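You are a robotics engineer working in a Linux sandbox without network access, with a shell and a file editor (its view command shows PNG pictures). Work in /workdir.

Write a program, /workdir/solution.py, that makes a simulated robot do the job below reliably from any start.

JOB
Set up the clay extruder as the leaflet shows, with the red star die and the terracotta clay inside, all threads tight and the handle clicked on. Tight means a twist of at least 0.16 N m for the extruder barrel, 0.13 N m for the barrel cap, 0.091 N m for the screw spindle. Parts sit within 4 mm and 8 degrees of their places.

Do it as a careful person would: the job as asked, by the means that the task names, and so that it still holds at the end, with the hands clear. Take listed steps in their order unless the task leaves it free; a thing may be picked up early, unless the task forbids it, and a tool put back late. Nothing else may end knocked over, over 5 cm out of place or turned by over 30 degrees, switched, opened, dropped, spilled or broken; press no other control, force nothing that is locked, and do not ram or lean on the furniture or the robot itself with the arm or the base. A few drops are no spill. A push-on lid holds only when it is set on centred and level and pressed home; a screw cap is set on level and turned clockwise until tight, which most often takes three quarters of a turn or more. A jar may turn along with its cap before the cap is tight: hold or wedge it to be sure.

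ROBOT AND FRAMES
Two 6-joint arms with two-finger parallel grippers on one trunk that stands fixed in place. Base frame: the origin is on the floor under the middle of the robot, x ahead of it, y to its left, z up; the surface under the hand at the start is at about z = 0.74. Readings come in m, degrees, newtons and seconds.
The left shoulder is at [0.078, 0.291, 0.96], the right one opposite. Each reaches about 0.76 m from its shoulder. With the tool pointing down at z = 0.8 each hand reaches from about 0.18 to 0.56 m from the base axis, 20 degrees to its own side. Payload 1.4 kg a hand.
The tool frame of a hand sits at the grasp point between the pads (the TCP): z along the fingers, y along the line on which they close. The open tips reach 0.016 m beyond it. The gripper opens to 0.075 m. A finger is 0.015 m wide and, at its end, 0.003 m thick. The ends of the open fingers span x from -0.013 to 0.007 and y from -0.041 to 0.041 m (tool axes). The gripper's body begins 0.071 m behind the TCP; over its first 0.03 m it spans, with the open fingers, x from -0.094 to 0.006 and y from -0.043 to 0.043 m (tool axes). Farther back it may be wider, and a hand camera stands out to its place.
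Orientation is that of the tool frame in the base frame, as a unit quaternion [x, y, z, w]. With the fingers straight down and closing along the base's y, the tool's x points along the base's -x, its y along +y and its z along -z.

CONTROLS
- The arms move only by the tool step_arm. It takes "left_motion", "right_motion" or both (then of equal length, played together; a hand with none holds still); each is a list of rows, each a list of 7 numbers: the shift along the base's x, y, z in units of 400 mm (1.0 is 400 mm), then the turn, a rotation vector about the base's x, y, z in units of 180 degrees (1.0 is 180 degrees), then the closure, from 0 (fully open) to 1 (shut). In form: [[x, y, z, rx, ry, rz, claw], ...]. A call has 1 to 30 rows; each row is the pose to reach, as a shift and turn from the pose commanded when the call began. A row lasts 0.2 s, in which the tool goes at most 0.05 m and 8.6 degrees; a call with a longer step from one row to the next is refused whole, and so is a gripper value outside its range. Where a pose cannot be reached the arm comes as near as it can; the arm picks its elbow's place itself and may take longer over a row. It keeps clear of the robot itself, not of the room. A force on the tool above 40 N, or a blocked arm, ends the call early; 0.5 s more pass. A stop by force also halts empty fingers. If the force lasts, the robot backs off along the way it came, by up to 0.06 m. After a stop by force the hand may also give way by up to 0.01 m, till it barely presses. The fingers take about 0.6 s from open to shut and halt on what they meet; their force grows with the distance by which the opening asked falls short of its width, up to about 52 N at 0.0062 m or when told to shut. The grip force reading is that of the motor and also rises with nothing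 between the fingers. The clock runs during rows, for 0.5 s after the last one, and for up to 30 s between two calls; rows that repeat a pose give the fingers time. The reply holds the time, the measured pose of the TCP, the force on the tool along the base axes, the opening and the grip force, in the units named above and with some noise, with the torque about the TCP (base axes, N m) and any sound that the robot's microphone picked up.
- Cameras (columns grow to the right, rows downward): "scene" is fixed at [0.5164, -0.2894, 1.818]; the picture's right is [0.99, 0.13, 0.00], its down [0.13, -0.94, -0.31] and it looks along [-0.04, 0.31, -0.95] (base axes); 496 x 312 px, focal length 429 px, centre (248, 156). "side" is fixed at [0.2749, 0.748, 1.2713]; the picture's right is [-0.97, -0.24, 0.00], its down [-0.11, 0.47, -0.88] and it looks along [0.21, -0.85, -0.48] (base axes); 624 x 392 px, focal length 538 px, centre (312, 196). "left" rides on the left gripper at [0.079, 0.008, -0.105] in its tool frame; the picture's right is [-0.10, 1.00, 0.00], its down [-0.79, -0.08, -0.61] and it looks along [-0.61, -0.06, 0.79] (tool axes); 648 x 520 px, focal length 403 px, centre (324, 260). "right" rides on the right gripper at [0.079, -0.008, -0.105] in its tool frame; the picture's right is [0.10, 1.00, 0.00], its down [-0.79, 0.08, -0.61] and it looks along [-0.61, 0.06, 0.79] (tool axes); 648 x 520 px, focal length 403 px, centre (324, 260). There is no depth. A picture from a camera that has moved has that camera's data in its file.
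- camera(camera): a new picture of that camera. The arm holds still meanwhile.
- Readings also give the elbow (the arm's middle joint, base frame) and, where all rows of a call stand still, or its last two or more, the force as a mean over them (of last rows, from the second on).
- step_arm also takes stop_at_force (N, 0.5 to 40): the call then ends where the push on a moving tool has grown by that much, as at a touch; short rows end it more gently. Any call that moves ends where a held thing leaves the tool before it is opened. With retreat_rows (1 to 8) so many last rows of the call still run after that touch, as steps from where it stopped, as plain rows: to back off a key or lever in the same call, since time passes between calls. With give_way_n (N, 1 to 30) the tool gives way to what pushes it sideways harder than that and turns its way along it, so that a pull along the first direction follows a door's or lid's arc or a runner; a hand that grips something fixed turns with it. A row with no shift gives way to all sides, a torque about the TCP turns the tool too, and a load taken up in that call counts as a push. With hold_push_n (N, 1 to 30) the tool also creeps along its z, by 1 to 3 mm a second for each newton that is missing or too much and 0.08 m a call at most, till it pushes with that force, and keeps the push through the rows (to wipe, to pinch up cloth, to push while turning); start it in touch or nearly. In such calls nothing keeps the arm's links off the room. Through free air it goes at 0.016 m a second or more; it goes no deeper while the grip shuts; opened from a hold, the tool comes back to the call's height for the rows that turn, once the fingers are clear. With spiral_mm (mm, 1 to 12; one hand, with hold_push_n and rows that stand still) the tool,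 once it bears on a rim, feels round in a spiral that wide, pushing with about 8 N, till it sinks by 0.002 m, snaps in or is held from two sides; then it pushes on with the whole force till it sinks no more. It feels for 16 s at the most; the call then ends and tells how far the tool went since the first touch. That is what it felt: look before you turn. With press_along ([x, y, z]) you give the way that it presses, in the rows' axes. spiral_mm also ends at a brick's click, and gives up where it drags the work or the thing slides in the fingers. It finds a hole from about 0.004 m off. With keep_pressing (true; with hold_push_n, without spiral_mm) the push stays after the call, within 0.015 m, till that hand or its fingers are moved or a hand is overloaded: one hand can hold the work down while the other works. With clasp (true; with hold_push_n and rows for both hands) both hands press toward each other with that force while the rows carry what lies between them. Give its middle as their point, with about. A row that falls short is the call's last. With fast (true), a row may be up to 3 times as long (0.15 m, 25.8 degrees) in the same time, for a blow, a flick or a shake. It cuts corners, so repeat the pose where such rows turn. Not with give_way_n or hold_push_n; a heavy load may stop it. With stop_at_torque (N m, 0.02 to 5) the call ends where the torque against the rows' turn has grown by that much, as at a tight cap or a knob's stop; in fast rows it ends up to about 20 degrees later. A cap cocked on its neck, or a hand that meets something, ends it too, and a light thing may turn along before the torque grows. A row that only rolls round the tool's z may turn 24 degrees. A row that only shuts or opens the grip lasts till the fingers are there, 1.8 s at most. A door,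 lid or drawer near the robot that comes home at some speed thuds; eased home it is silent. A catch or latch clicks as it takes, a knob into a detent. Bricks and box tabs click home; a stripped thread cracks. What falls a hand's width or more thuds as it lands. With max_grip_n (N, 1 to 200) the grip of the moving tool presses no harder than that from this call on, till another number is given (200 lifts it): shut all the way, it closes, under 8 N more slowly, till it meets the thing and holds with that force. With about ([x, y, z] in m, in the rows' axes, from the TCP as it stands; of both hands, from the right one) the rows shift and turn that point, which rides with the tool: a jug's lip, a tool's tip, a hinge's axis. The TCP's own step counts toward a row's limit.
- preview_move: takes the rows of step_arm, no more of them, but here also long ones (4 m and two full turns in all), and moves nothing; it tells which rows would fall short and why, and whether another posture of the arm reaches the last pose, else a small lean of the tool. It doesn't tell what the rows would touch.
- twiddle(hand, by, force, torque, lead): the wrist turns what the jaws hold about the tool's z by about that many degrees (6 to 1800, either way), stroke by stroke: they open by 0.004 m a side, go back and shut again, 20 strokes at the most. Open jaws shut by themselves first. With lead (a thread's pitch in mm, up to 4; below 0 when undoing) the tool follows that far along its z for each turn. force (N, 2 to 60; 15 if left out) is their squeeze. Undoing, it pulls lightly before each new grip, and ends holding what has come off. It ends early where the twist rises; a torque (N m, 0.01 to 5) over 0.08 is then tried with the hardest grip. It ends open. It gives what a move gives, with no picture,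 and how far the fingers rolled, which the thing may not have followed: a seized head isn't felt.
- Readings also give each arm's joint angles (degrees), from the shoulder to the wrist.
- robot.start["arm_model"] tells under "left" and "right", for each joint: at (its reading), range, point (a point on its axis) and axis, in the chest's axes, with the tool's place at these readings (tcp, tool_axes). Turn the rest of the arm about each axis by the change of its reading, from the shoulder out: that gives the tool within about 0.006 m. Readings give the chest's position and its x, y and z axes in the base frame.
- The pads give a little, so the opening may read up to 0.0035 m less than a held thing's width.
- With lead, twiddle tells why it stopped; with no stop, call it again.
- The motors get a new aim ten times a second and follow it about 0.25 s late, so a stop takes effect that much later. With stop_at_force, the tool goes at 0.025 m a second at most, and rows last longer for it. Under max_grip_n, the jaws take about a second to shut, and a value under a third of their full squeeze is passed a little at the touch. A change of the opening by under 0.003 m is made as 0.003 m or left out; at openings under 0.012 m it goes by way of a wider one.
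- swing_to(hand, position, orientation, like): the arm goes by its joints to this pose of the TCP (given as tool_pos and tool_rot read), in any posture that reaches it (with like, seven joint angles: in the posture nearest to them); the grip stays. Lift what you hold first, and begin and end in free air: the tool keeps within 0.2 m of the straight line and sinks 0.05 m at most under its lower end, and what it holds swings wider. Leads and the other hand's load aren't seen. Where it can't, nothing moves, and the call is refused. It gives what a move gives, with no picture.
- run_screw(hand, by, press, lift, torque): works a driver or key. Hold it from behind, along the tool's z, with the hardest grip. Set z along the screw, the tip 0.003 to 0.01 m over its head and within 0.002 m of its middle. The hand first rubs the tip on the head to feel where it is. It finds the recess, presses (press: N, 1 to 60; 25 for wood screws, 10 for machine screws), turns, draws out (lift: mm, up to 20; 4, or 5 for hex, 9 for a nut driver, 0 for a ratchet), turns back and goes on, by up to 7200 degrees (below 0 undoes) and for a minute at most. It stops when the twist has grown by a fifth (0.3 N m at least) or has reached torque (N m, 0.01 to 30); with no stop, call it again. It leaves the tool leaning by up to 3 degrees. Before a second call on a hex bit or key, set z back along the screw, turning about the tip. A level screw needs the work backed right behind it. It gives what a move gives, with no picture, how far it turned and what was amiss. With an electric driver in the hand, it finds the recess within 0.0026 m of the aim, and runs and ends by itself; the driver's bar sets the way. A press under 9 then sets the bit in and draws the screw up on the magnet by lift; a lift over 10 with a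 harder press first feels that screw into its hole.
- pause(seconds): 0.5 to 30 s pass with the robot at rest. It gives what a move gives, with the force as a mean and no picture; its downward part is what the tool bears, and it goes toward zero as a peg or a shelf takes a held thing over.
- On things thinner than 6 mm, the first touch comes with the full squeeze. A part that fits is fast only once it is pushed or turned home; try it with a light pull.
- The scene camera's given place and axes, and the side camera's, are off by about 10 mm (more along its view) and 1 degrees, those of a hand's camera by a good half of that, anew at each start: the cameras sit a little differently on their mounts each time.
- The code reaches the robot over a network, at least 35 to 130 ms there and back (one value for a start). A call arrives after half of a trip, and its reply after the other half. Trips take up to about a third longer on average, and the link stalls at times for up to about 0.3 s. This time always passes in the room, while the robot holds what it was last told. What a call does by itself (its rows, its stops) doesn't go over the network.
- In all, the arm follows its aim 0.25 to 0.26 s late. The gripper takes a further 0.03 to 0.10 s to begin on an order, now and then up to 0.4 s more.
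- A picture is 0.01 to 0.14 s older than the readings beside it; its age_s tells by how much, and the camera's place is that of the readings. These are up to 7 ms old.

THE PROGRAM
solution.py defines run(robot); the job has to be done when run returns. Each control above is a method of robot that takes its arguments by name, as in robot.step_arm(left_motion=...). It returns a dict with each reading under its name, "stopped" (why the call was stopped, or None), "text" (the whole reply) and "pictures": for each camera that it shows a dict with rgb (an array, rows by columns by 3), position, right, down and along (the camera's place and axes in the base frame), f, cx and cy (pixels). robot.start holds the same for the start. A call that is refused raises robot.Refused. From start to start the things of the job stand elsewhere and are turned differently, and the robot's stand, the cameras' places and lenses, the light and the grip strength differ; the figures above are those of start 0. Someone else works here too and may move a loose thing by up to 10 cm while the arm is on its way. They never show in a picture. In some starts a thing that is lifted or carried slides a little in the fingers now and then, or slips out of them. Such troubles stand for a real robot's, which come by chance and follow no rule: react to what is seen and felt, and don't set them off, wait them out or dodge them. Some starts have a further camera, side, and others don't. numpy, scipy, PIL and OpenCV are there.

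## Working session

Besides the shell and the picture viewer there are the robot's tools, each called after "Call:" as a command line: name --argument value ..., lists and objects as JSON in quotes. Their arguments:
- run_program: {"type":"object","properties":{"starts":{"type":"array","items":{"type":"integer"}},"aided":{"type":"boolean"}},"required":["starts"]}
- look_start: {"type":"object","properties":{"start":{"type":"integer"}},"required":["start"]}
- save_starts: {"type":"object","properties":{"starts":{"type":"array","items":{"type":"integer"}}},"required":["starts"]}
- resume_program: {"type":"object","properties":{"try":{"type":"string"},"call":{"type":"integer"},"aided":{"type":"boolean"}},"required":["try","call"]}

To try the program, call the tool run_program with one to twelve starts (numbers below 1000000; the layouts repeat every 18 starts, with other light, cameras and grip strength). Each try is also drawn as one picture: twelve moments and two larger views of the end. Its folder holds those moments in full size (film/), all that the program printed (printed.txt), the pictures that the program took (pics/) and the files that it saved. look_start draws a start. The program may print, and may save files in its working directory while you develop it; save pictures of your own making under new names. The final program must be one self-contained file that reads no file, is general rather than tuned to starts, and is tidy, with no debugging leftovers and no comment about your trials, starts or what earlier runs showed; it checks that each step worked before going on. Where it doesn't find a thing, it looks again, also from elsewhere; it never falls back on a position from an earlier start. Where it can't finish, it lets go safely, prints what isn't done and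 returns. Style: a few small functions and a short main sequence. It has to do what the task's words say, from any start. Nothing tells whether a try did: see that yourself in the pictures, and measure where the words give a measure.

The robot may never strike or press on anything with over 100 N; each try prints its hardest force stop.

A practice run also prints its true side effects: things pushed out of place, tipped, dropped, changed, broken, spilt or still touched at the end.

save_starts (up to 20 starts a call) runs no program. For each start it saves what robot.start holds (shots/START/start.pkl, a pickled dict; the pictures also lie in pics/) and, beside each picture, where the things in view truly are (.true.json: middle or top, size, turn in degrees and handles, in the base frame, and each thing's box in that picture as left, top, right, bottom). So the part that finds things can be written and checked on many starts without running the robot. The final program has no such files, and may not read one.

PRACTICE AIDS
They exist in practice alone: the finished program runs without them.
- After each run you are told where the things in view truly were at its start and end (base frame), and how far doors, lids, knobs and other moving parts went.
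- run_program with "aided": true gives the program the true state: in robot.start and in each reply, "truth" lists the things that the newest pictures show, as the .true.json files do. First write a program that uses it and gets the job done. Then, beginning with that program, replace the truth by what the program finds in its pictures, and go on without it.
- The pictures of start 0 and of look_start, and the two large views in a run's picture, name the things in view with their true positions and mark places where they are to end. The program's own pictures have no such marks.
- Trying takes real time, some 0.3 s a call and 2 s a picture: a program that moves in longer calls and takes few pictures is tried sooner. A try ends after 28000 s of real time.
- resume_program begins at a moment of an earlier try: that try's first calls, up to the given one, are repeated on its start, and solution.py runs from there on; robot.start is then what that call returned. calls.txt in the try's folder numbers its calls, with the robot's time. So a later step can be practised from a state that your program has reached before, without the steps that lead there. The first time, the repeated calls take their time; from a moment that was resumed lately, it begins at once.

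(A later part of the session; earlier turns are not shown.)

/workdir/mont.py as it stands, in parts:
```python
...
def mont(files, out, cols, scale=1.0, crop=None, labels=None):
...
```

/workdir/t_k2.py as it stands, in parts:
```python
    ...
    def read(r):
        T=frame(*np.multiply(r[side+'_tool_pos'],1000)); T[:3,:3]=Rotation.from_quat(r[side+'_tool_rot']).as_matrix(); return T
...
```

```bash
cd /workdir; cmp solution.py bak/final_0135.py && echo "solution.py = tested final"; ls runs/038_start300 | head; ls runs/038_start300/pics | wc -l; head -c 1500 runs/038_start300/calls.txt; echo; grep -n -i "left the tool\|stopped" runs/038_start300/calls.txt | head
```

```text
solution.py = tested final
calls.txt
film
film.png
pics
printed.txt
solution.py
378
1 1.9 s step_arm
2 4.0 s step_arm
3 6.2 s step_arm
4 6.3 s camera
5 8.3 s step_arm
6 8.4 s camera
7 10.4 s step_arm
8 10.4 s camera
9 12.5 s step_arm
10 12.5 s camera
11 15.8 s step_arm
12 15.9 s camera
13 17.9 s step_arm
14 18.0 s camera
15 20.0 s step_arm
16 20.1 s camera
17 22.1 s step_arm
18 22.1 s camera
19 26.6 s step_arm
20 26.6 s camera
21 28.9 s step_arm
22 28.9 s camera
23 31.2 s step_arm
24 31.3 s camera
25 33.8 s step_arm
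26 33.9 s camera
27 36.4 s step_arm
28 36.5 s camera
29 39.0 s step_arm
30 39.1 s camera
31 43.7 s step_arm
32 43.8 s camera
33 46.5 s step_arm
34 46.5 s camera
35 49.2 s step_arm
36 49.3 s camera
37 52.8 s step_arm
38 55.8 s step_arm
39 55.8 s camera
40 57.9 s step_arm
41 57.9 s camera
42 60.0 s step_arm
43 60.0 s camera
44 62.0 s step_arm
45 62.1 s camera
46 65.3 s step_arm
47 65.4 s camera
48 67.4 s step_arm
49 67.4 s camera
50 69.9 s step_arm
51 69.9 s camera
52 72.0 s step_arm
53 72.0 s camera
54 74.2 s step_arm
55 74.2 s camera
56 76.8 s step_arm
57 76.8 s camera
58 79.1 s step_arm
59 79.2 s camera
60 81.8 s step_arm
61 81.9 s camera
62 84.2 s step_arm
63 84.2 s camera
64 88.5 s step_arm
65 104.7 s step_arm
66 104.7 s camera
67 106.4 s step_arm
68 108.0 s step_arm
69 109.6 s step_arm
70 111.1 s step_arm
71 112.8 s step_arm
72 114.4 s step_arm
73 116.5 s step_arm
74 118.3 s step_arm
75 118.4 s camera
76 121.7 s step_arm
77 125.9 s step_arm
78 126.0 s camera
79 126.0 s camera
80 128.1 s step_arm
81 128.1 s camera
82 128.2 s camera
83 130.2 s 
```

View /workdir/runs/038_start300/film.png

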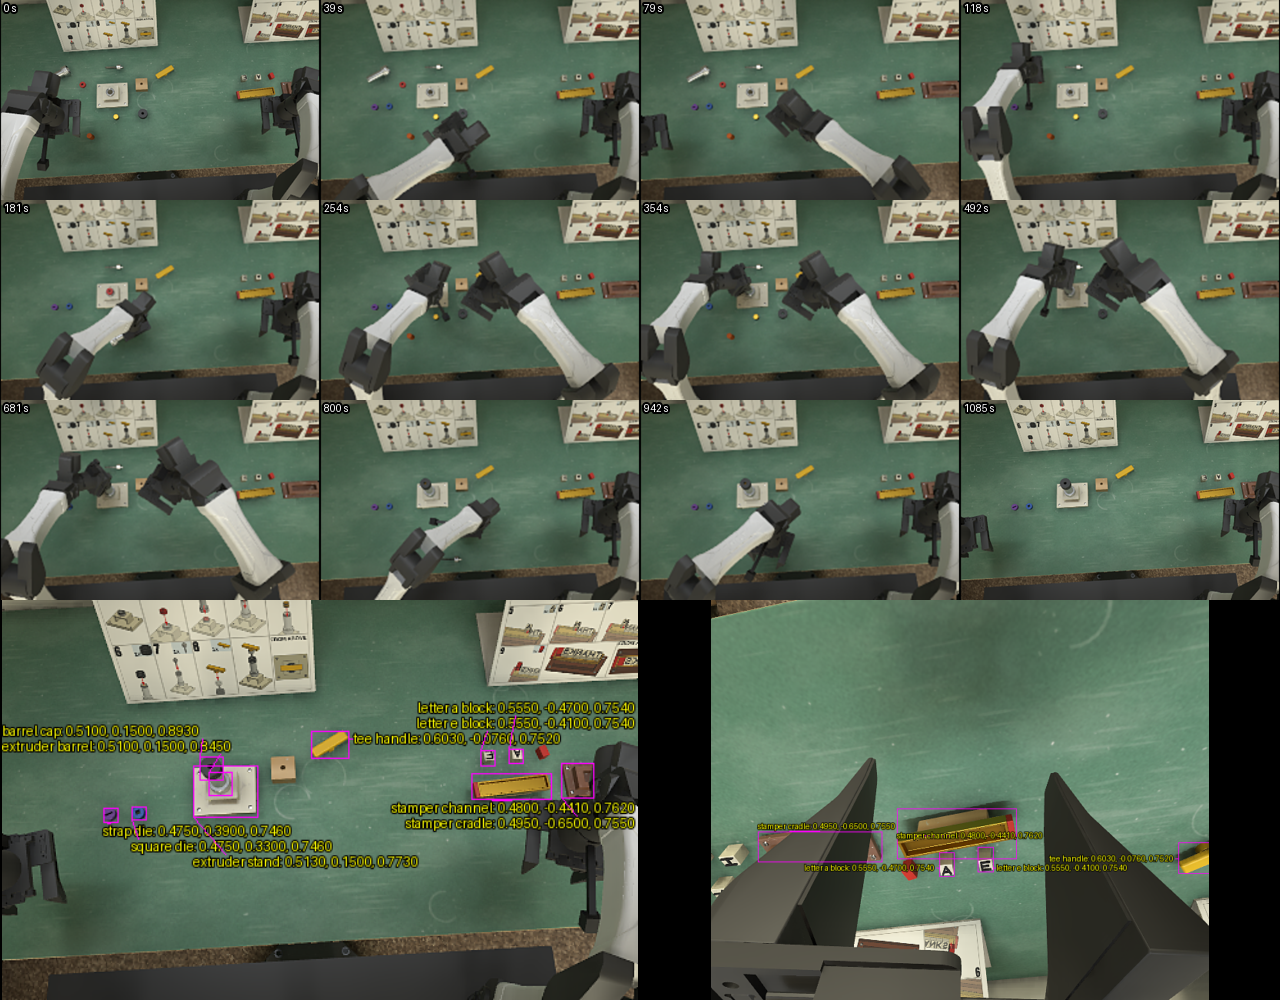

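View /workdir/runs/038_start307/film.png

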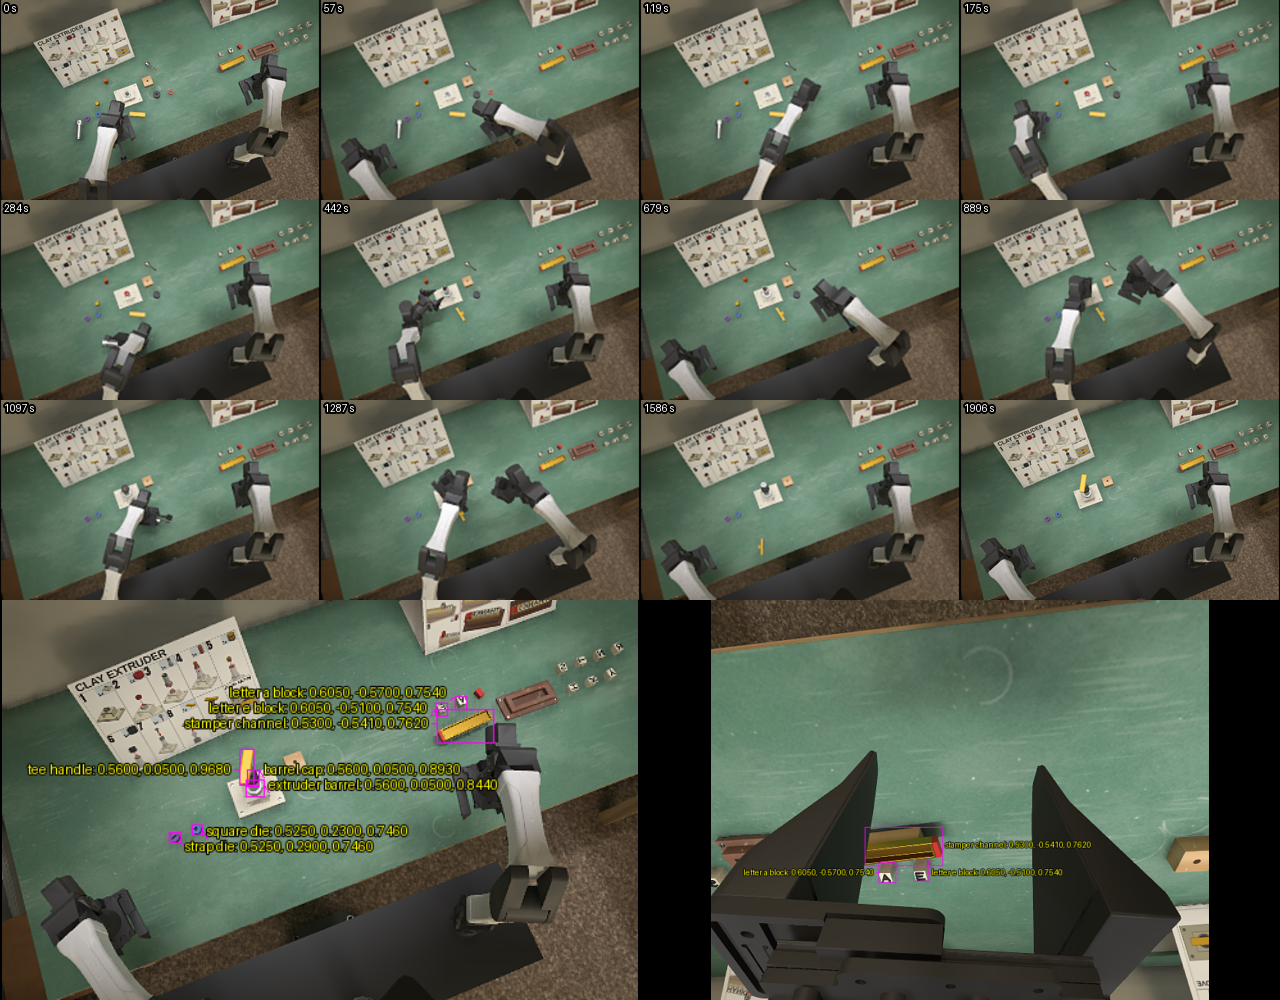

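```bash
cd /workdir; cat mont.py | head -30; ls runs/038_start300/pics | head -8; ls runs/038_start300/film; awk '$2>735 && $2<830' runs/038_start300/calls.txt | tr '\n' ';'; echo; cat runs/038_start300/printed.txt | head -3; python3 - <<'EOF'
import json,glob
f=sorted(glob.glob('/workdir/runs/038_start300/pics/*.json'))[10]; print(f, open(f).read()[:900])
EOF
```

```text
import sys, numpy as np
from PIL import Image, ImageDraw
def mont(files, out, cols, scale=1.0, crop=None, labels=None):
    ims=[Image.open(f).convert('RGB') if isinstance(f,str) else Image.fromarray(f) for f in files]
    if crop: ims=[i.crop(crop) for i in ims]
    ims=[i.resize((int(i.width*scale),int(i.height*scale)),Image.LANCZOS) for i in ims]
    w=max(i.width for i in ims);h=max(i.height for i in ims)
    rows=(len(ims)+cols-1)//cols
    M=Image.new('RGB',(w*cols,h*rows))
    d=ImageDraw.Draw(M)
    for k,i in enumerate(ims):
        M.paste(i,((k%cols)*w,(k//cols)*h))
        lab = labels[k] if labels else (files[k][-30:] if isinstance(files[k],str) else str(k))
        d.text(((k%cols)*w+3,(k//cols)*h+3),lab,fill=(255,255,0))
    M.save(out)
000_left.json
000_left.png
000_right.json
000_right.png
000_scene.json
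000_scene.png
000_side.json
000_side.png
00_0s.png
01_39s.png
02_79s.png
03_118s.png
04_181s.png
05_254s.png
06_354s.png
07_492s.png
08_681s.png
09_800s.png
10_942s.png
11_1085s.png
385 736.2 s step_arm;386 736.2 s camera;387 736.3 s camera;388 744.5 s step_arm;389 752.6 s step_arm;390 752.6 s camera;391 759.6 s step_arm;392 759.7 s camera;393 761.8 s step_arm;394 763.4 s step_arm;395 765.1 s step_arm;396 766.9 s step_arm;397 767.0 s camera;398 776.2 s step_arm;399 777.8 s step_arm;400 777.8 s camera;401 779.7 s step_arm;402 781.1 s step_arm;403 782.5 s step_arm;404 784.0 s step_arm;405 785.8 s step_arm;406 790.7 s step_arm;407 790.8 s camera;408 793.0 s step_arm;409 794.6 s step_arm;410 796.2 s step_arm;411 797.8 s step_arm;412 799.8 s step_arm;413 800.6 s swing_to;414 802.4 s step_arm;415 803.5 s step_arm;416 805.5 s step_arm;417 809.6 s step_arm;418 812.2 s step_arm;419 812.2 s camera;420 814.2 s step_arm;421 814.3 s camera;422 816.3 s step_arm;423 816.3 s camera;424 818.3 s step_arm;425 818.4 s camera;426 821.6 s step_arm;427 821.6 s camera;428 823.6 s step_arm;429 823.7 s camera;430 825.7 s step_arm;431 825.8 s camera;432 827.8 s step_arm;433 827.8 s camera;
Setback with the spindle: stopped in row 6 (left hand): the held thing left the tool; the commanded pose is now the measured one
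Setback with the spindle: the spindle is not to be seen
Setback with the spindle: the spindle is not to be seen
/workdir/runs/038_start300/pics/019_left.json {"position": [0.2123, 0.1673, 1.1039], "right": [0.396, 0.918, 0.0189], "down": [0.6006, -0.2746, 0.7509], "along": [0.6946, -0.286, -0.6602], "f": 403.1, "cx": 324.0, "cy": 260.0, "age_s": 0.035}
```

```bash
cd /workdir; cat > t_u.py <<'EOF'
"""montage of an unaided run's pictures: t_u.py run_dir t0 t1 [step]"""
import sys,glob,os
from mont import mont
d=glob.glob('/workdir/runs/'+sys.argv[1]+'*')[0]; t0,t1=map(float,sys.argv[2:4]); step=int(sys.argv[4]) if len(sys.argv)>4 else 1
cams=[l.split() for l in open(d+'/calls.txt') if l.split()[3]=='camera']
fs=sorted((f for f in glob.glob(d+'/pics/*.png') if not os.path.basename(f).startswith('000')),key=lambda f:int(os.path.basename(f).split('_')[0]))
assert len(fs)==len(cams),(len(fs),len(cams))
sel=[(f,f'{c[0]} t={c[1]} {os.path.basename(f)}') for f,c in zip(fs,cams) if t0<=float(c[1])<=t1][::step]
print(len(sel)); cols=4 if len(sel)>6 else 3
mont([f for f,_ in sel],'/workdir/o.png',cols,1400/cols/648,labels=[l for _,l in sel])
EOF
python3 t_u.py 038_start300 752 828; cp o.png o1.png; python3 t_u.py 038_start307 640 680; cp o.png o2.png
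```

```text
13
11
```

View /workdir/o1.png

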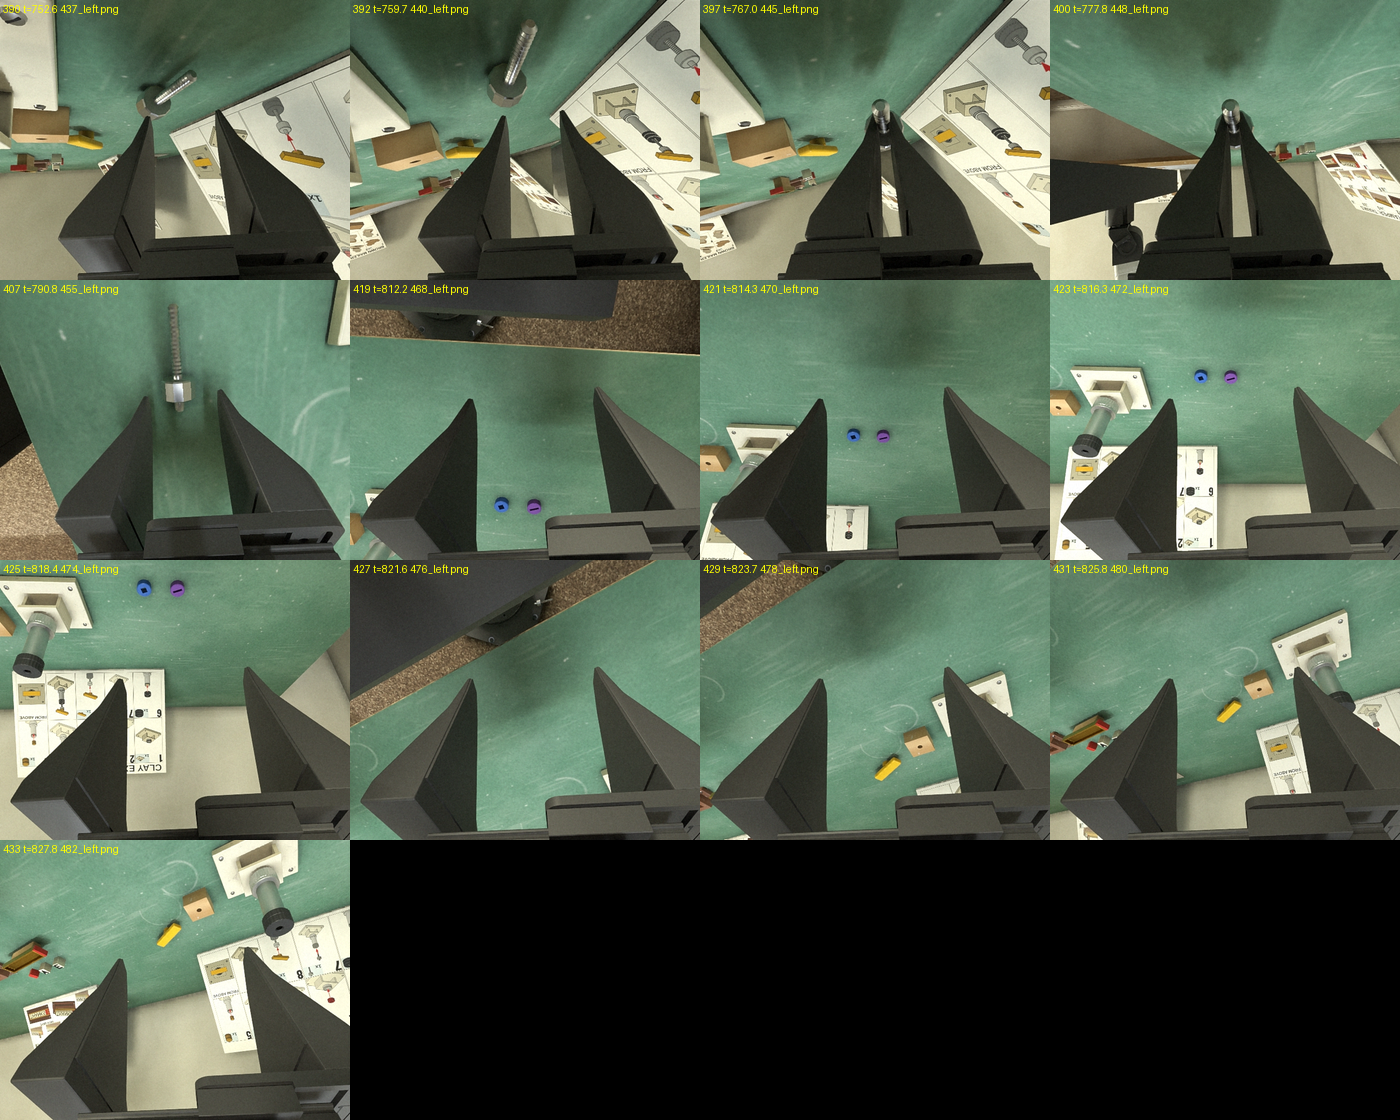

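View /workdir/o2.png

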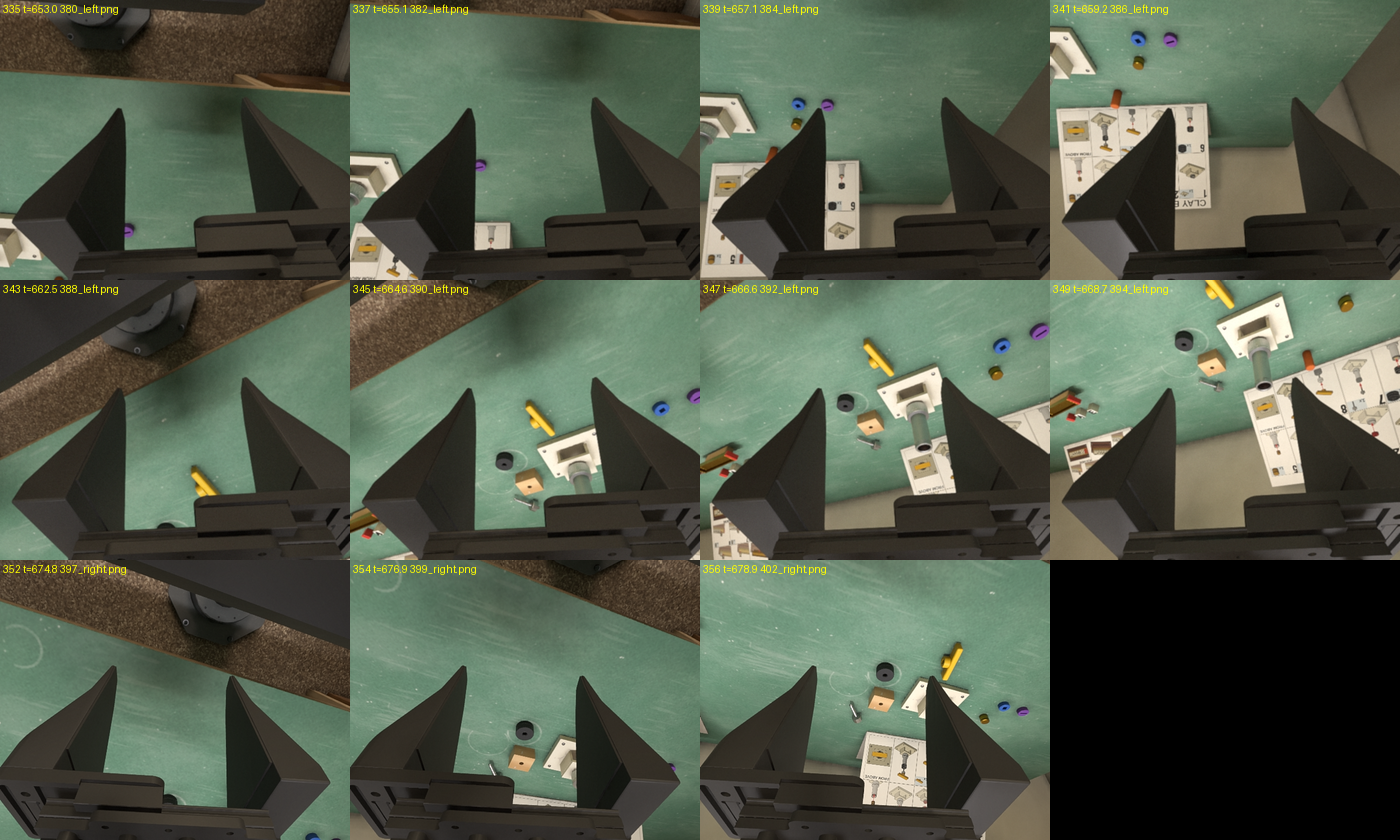

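```bash
cd /workdir; python3 - <<'EOF'
from mont import mont
import glob
fs=sorted(glob.glob('runs/038_start307/film/*.png'))[4:11]+['runs/038_start300/film/09_800s.png']
mont(fs,'o3.png',3,1.0)
EOF
```

```text
(no output)
```

View /workdir/o3.png

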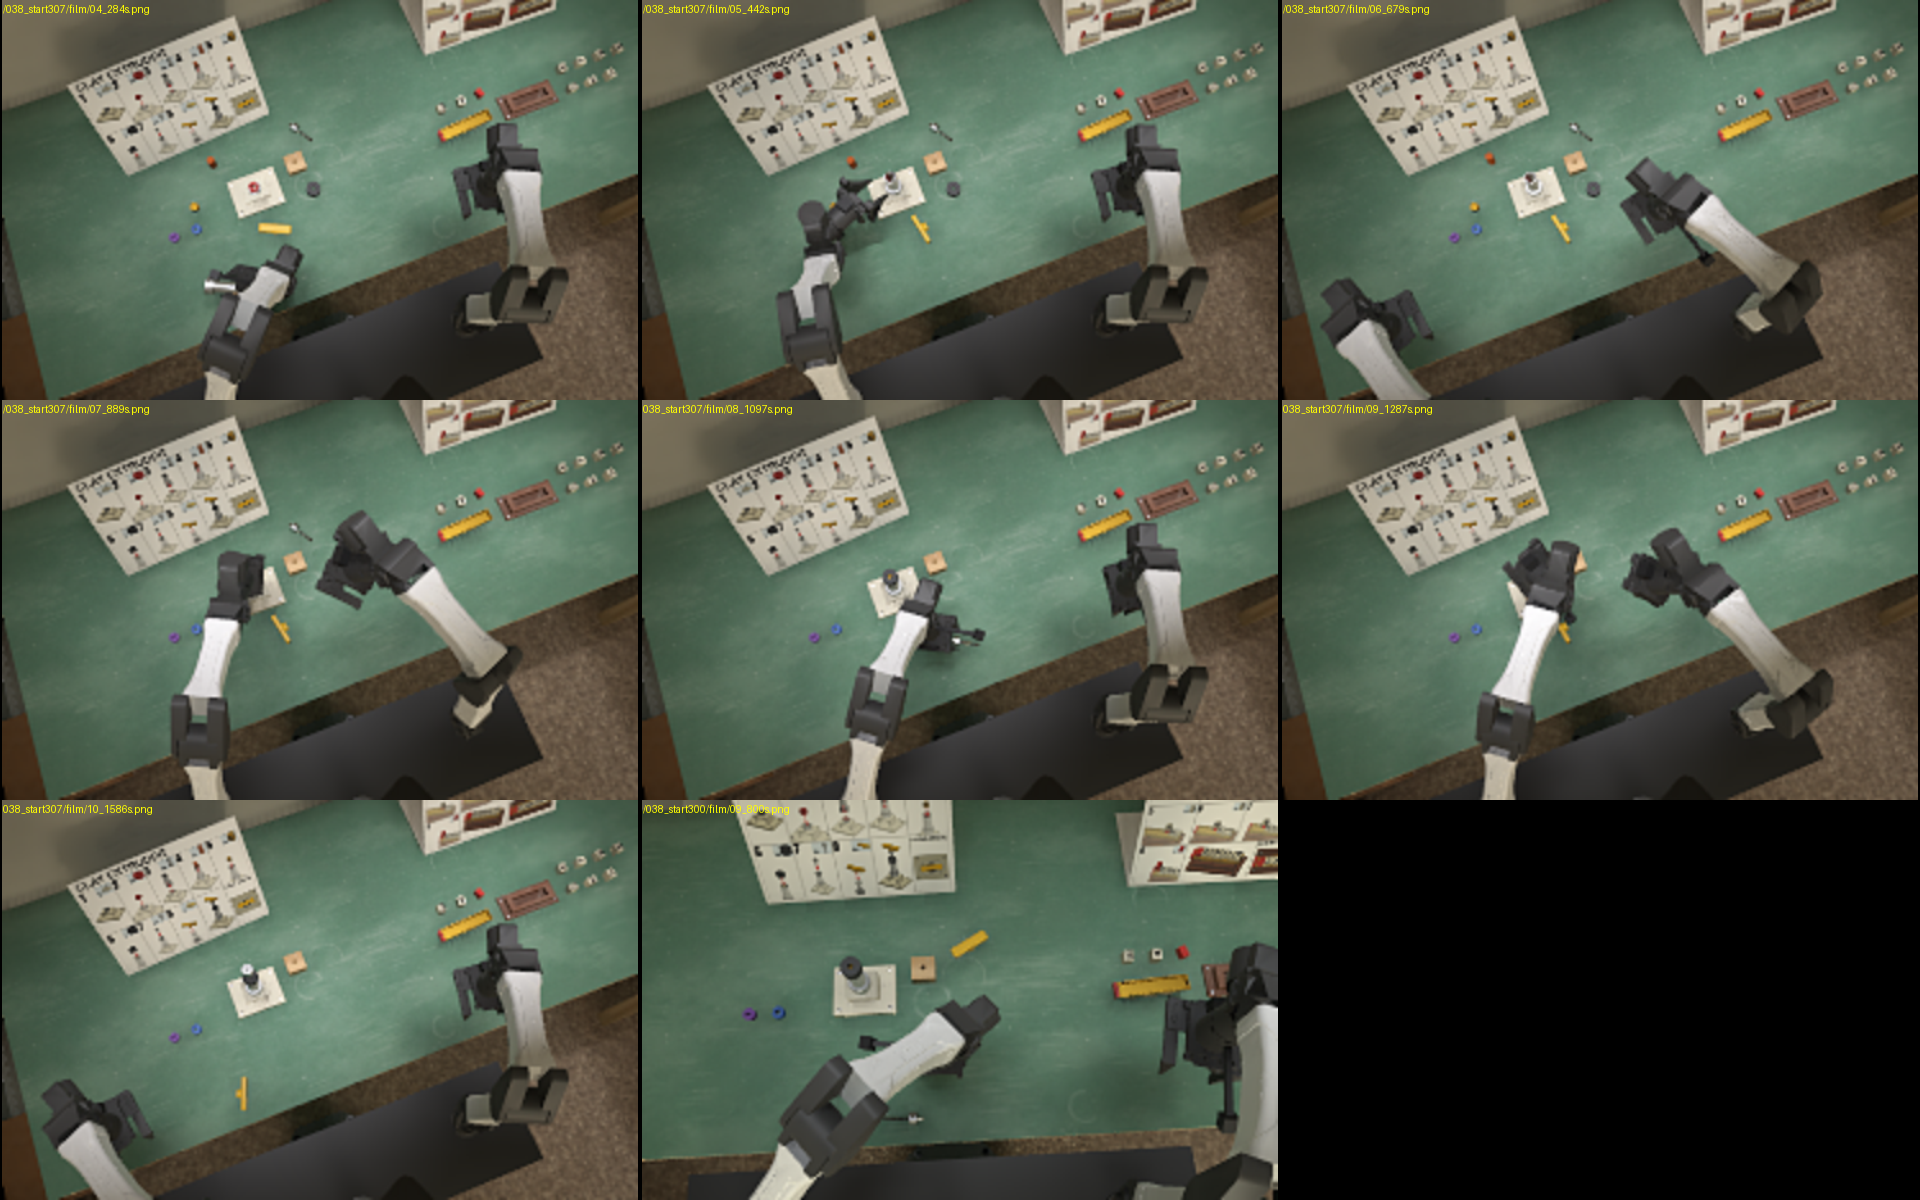

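```bash
cd /workdir; python3 - <<'EOF'
L=[l.split() for l in open('runs/038_start307/calls.txt')]
print(' '.join(f"{l[0]}:{float(l[1]):.0f}{'C' if l[3]=='camera' else ''}" for l in L if 1430<float(l[1])<1860))
EOF
python3 t_u.py 038_start307 1485 1560
```

```text
729:1430 730:1430C 731:1432 732:1432C 733:1436 734:1436C 735:1438 736:1438C 737:1440 738:1440C 739:1442 740:1442C 741:1445 742:1448 743:1448C 744:1450 745:1450C 746:1452 747:1452C 748:1454 749:1454C 750:1458 751:1466 752:1466C 753:1469 754:1469C 755:1472 756:1472C 757:1487 758:1487C 759:1489 760:1491 761:1493 762:1494 763:1496 764:1498 765:1498C 766:1504 767:1504C 768:1506 769:1508 770:1509 771:1510 772:1512 773:1518 774:1518C 775:1523 776:1523C 777:1526 778:1526C 779:1533 780:1535 781:1535C 782:1537 783:1537C 784:1539 785:1539C 786:1541 787:1541C 788:1544 789:1544C 790:1546 791:1546C 792:1548 793:1548C 794:1550 795:1551C 796:1553 797:1556 798:1556C 799:1558 800:1558C 801:1560 802:1561C 803:1563 804:1563C 805:1566 806:1573 807:1573C 808:1577 809:1577C 810:1580 811:1580C 812:1586 813:1588 814:1588C 815:1590 816:1590C 817:1592 818:1592C 819:1594 820:1594C 821:1598 822:1598C 823:1600 824:1600C 825:1602 826:1602C 827:1604 828:1604C 829:1607 830:1610 831:1610C 832:1612 833:1612C 834:1614 835:1614C 836:1616 837:1616C 838:1619 839:1626 840:1626C 841:1629 842:1629C 843:1632 844:1632C 845:1639 846:1641 847:1641C 848:1643 849:1643C 850:1645 851:1645C 852:1647 853:1647C 854:1651 855:1651C 856:1653 857:1653C 858:1655 859:1655C 860:1657 861:1657C 862:1660 863:1663 864:1663C 865:1665 866:1665C 867:1667 868:1667C 869:1669 870:1669C 871:1673 872:1679 873:1680C 874:1683 875:1683C 876:1686 877:1686C 878:1693 879:1695 880:1695C 881:1697 882:1697C 883:1699 884:1699C 885:1701 886:1701C 887:1705 888:1705C 889:1707 890:1707C 891:1709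 892:1709C 893:1711 894:1711C 895:1714 896:1717 897:1717C 898:1719 899:1719C 900:1721 901:1721C 902:1723 903:1723C 904:1726 905:1733 906:1733C 907:1737 908:1737C 909:1740 910:1740C 911:1753 912:1760 913:1761 914:1761C 915:1763 916:1765 917:1767 918:1768 919:1770 920:1772 921:1774 922:1775 923:1777 924:1779 925:1779C 926:1787 927:1789 928:1789C 929:1791 930:1792 931:1794 932:1795 933:1797 934:1802 935:1802C 936:1805 937:1805C 938:1808 939:1808C 940:1813 941:1819 942:1819C 943:1821 944:1822 945:1824 946:1826 947:1827 948:1829 949:1831 950:1831C 951:1837 952:1840 953:1840C 954:1840C 955:1845 956:1845C 957:1845C 958:1850 959:1851 960:1853 961:1854 962:1856 963:1858 964:1860 965:1860C 966:1860C
16
```

View /workdir/o.png

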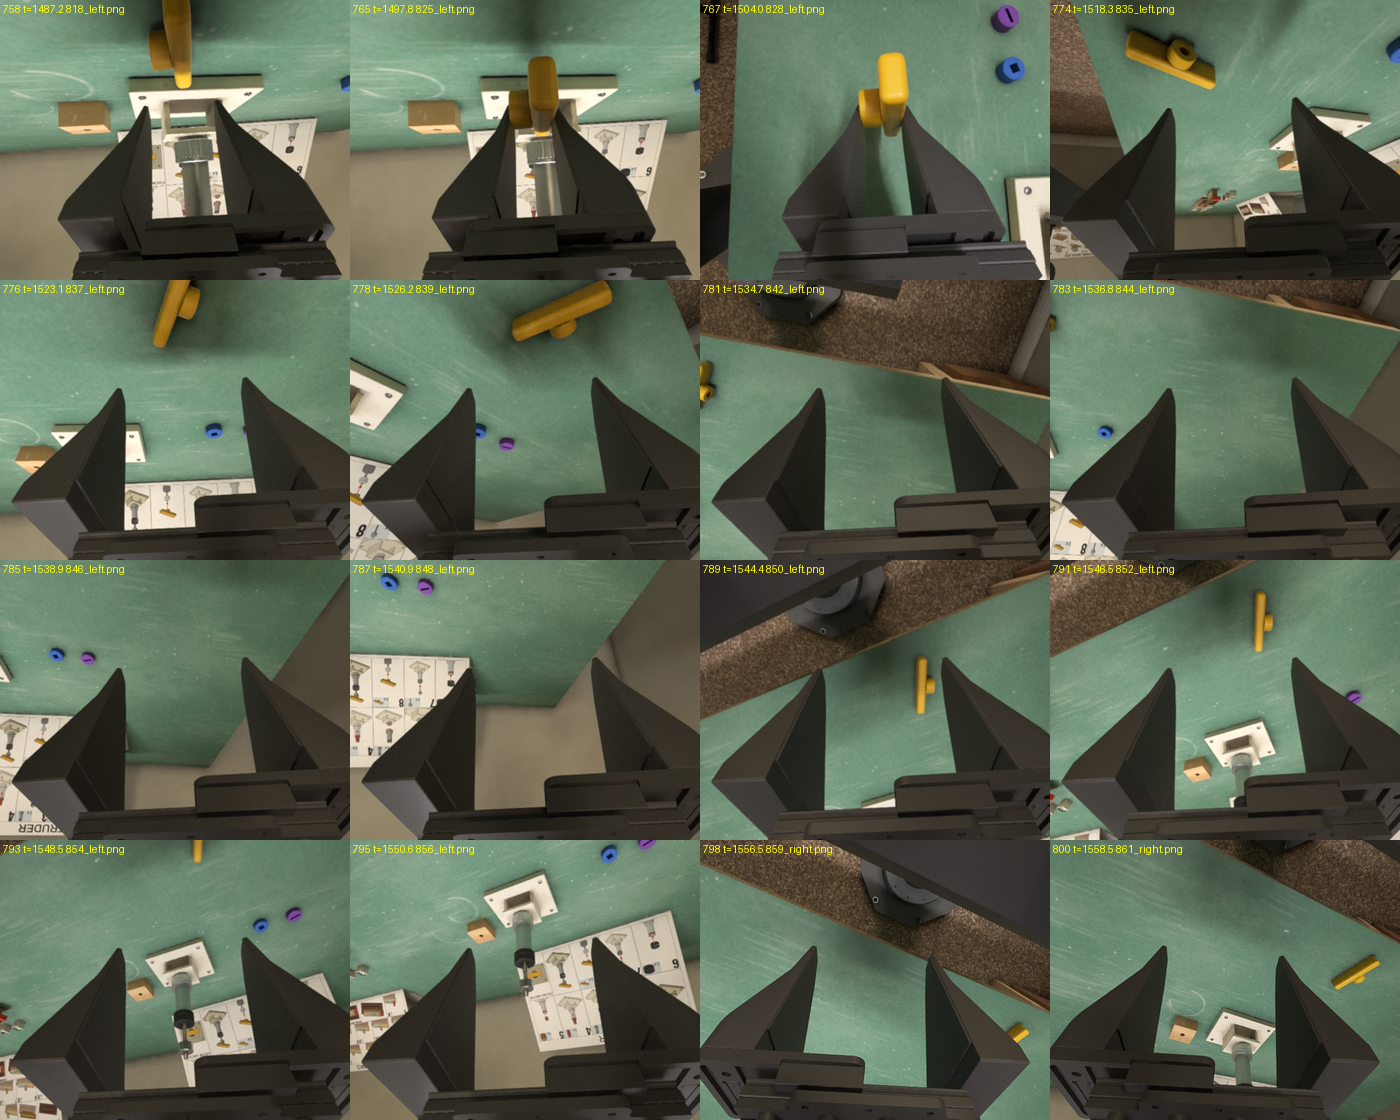

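```bash
cd /workdir; cat t_mc3.py; echo ------; cat t_falls.py; echo ------; cat t_d1.py; echo -----; cat t_plan.py; echo; cat m10.py; cat m11.py
```

```text
"""moved parts: how often is there no grasp"""
from t_plan import *
seed=int(sys.argv[1]); rng=np.random.default_rng(seed); bad=[]; n=0; t0=time.time()
while time.time()-t0<float(sys.argv[2]):
    lay=int(rng.integers(18)); cell=fake_cell(lay); k=int(rng.choice(7,p=np.array([9,1,2,3,8,2,2])/27)); part=cell.parts[k]
    if any(p.pose is None for p in cell.parts): continue
    for p in cell.parts[:k]: cell.add(p)
    room=cell.room(None,part)
    a=rng.uniform(0,7); pose=part.turned(frame(*rng.uniform(55,100)*np.array([np.cos(a),np.sin(a)]))@part.pose,rng.uniform(-25,25))
    cl=room.clearance(np.c_[apply(pose,part.points),np.ones(len(part.points))])
    if cl<15: continue
    part.pose=pose; n+=1
    r=min(np.hypot(part.middle[0]-60,part.middle[1]-s) for s in(300,-300))
    if r<600 and cl>35 and part.middle[0]>290: continue
    def way():
        room=cell.room(None,part); suits=building_grips(cell,part); g=building_grasp(cell,part,part.pose,room,suits).mark
        return g if g>.1 else max(g,staging(cell,part,room,suits)[0])
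    m=way()
    if m==0: bad.append((lay,k,pose))
    if m<.05 or r>670: print(lay,part.name,(part.middle-cell.axis)[:2].round(),part.middle[:2].round(),'r',round(r),'clear',round(cl,1),round(m,3),flush=True)
print('cases',n,'none',len(bad)); pickle.dump(bad,open(f'/tmp/bad{seed}.pkl','wb'))
------
exec(open('dev.py').read()); import re
NAMES=dict(die='star die',barrel='extruder barrel',clay='terracotta clay roll',piston='brass piston',cap='barrel cap',spindle='screw spindle',handle='tee handle')
for d in sorted(glob.glob('runs/'+sys.argv[1])):
    if not os.path.exists(d+'/lines.txt'): continue
    L=open(d+'/lines.txt').read().split('\n'); log=None; name=None
    for l in L:
        m=re.search(r'PICK (\w+) (\w+)',l)
        if m: name,side=m.groups()
        if 'STOPPED' in l and 'left the tool' in l or 'DROP' in l:
            log=log or load(d)[1]; i=int(re.match(r'\[(\d+)',l)[1])+('DROP' in l)
            def tr(rng,n):
                return next((t for j in rng for t in log[j][2].get('truth') or [] if t['name']==n and log[j][0]=='camera'),None)
            a=tr(range(i+8,len(log)),NAMES[name]); st=tr(range(i,len(log)),'extruder stand')
            if not a or not st: continue
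            p=np.array(log[i][2][side+'_tool_pos'])*1000; c=np.array(a['centre'])*1000; s=np.array(st['centre'])*1000
            print(d[5:],i,name,'DROP'*('DROP' in l),'tool-stand',(p-s)[:2].round(),round(p[2]-740),'rest-stand',(c-s)[:2].round(),round(c[2]-740),'tilt',a['tilt'],'moved',round(norm((c-p)[:2])))
------
from t_plan import *
n=ok=0
for f in sys.argv[1:]:
  for lay,k,pose in pickle.load(open(f,'rb')):
    cell=fake_cell(lay); part=cell.parts[k]; t0=time.time()
    for p in cell.parts[:k]: cell.add(p)
    part.pose=pose; room=cell.room(None,part); m,arm,tool,shift=dragging(cell,part,room); n+=1; ok+=m>0
    r=min(np.hypot(part.middle[0]-60,part.middle[1]-s) for s in(300,-300))
    print(lay,part.name,(part.middle-cell.axis)[:2].round(),'r',round(r),round(m,2),arm and (arm.side,arm.joints_for(tool).round(),round(np.degrees(np.arcsin(-tool[2,2]))),shift[:2,3].round()),round(time.time()-t0,1),'s',flush=True)
print(ok,n)
-----
from dev import *
import json,time
exec(open('e2.py').read().split('def setup')[0])
STANDS={**{k:(510,50) for k in(0,4,16)},1:(560,50),7:(510,100),2:(510,250),15:(510,250),**{k:(510,150) for k in(3,10,11,12,13,14)},5:(460,300),8:(460,300),6:(510,100),17:(510,100),9:(560,100)}
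def truth_of(n):
    T={}
    for f in glob.glob(f'shots/{n}/pics/*.true.json'):
        for t in json.load(open(f))['things']: T[t['name']]=t
    return T
def fake_cell(n):
    global TRUTH
    T=truth_of(n); TRUTH=T.get
    cell=Cell(Fake(start(n))); cell.tower.pose=frame(*STANDS[n%18],TABLE)
    for a in (cell.left,cell.right):
        a.home=a.joints_for(frame(270,400*a.sign,980)@pointing(10*a.sign,0)); a.joints=a.home
    for p in cell.parts: p.pose=true_pose(p) if NAMES[p.name] in T else None
    cl=[]
    for k,t in T.items():
        if k not in NAMES.values() and k!='extruder stand' and 'leaflet' not in k:
            h=np.array(t['size'])*500; cl.append(apply(frame(*centre(k),rz=t['yaw']),filling([box(-h,h)],6)))
    cell.clutter=np.vstack(cl); return cell
if __name__=='__main__':
  for n in map(int,sys.argv[1:]):
    cell=fake_cell(n); L,R=cell.left,cell.right; out=[]; t0=time.time()
    for part in cell.parts:
        if part.pose is None: out.append(part.name+'?'); continue
        suits=building_grips(cell,part); g=building_grasp(cell,part,part.pose,cell.room(None,part),suits)
        s=f"{part.name[:3]} {g.mark:.1f}@{g.pitch}"
        if g.mark<.6:
            m,arm,take,pose=staging(cell,part,cell.room(None,part),suits)
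            s+=f" >{m:.1f}"+(f"{arm.side[0]}@{take.pitch}/h{part.holds.index(take.hold)}/g{take.gap:.0f} {apply(pose,(0,0,part.height/2))[:2].round().astype(int)}" if arm else '')
        out.append(s); cell.add(part)
    print(n,' | '.join(out),round(time.time()-t0),'s',flush=True)

DROPS=('die','clay','piston','cap','handle')
def main(robot):
    global set_on
    rng=np.random.default_rng(int(abs(robot.start['left_tool_pos'][0])*1e6)); real=set_on; done=set()
    def dropping(cell,part,yaws):
        if part.name in done or part.name not in DROPS: return real(cell,part,yaws)
        done.add(part.name); L=cell.left; room=cell.room(L,part); best=[]
        for _ in range(3000):
            spot=np.array([rng.uniform(330,560),rng.uniform(-60,430),TABLE+rng.uniform(30,70)+part.radius*.6])
            if room.clearance(np.array([[*spot[:2],TABLE+10,0]]),100)<75: continue
            tool=pointing(L.bearing(spot)+rng.uniform(-70,70),rng.uniform(-60,100))@frame(rz=rng.uniform(-100,100)*(rng.random()<.5))
            tool=frame(*spot-apply(tool@part.held,(0,0,part.height/2)))@tool; b=hand_balls(tool,60)
            if L.slack(tool)>5 and (b[:,2]-b[:,3]).min()>TABLE+15 and room.clearance(whole_arm(L,tool))>25: best.append(((tool@part.held)[2,2]+rng.uniform(0,.5),tool))
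            if len(best)>25: break
        tool=min(best,key=lambda b:b[0])[1]; travel(L,tool,room,part); LOG('DROP',part.name,(L.pose@part.held)[:3,2].round(2),(L.pose@part.held)[:3,3].round())
        L.grip(min(75,part.width+30)); L.move(raised(L.pose,30)); L.grip(0); raise Setback('dropped')
    set_on=dropping
    job(robot)
DROPS=('barrel','clay','piston','cap','spindle','handle')
def main(robot):
    global set_on
    rng=np.random.default_rng(int(abs(robot.start['left_tool_pos'][0])*1e6)); real=set_on; done=set()
    def dropping(cell,part,yaws):
        if part.name in done or part.name not in DROPS: return real(cell,part,yaws)
        done.add(part.name); L=cell.left; room=cell.room(L,part)
        d=L.pose[:2,3]-cell.axis[:2]; d*=rng.uniform(8,95)/norm(d)
        tool=frame(*d,rng.uniform(0,25))@over(cell,part,part.entry+22,yaws[1])@frame(rx=rng.uniform(-10,10),ry=rng.uniform(-10,10))
        travel(L,tool,room,part); LOG('DROP',part.name,d.round())
        L.grip(min(75,part.width+30)); L.move(raised(L.pose,20)); L.grip(0); raise Setback('dropped')
    set_on=dropping
    global survey
    sv=survey; n=[0]
    def counted(cell,aside):
        last=[l.split('SETBACK')[1] for l in LINES if 'SETBACK' in l][-3:]
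        if len(last)==3 and len(set(last))==1 and 'dropped' not in last[0]: raise SystemError('stuck')
        sv(cell,aside)
    survey=counted
    try: job(robot)
    except SystemError: print('stuck')
```

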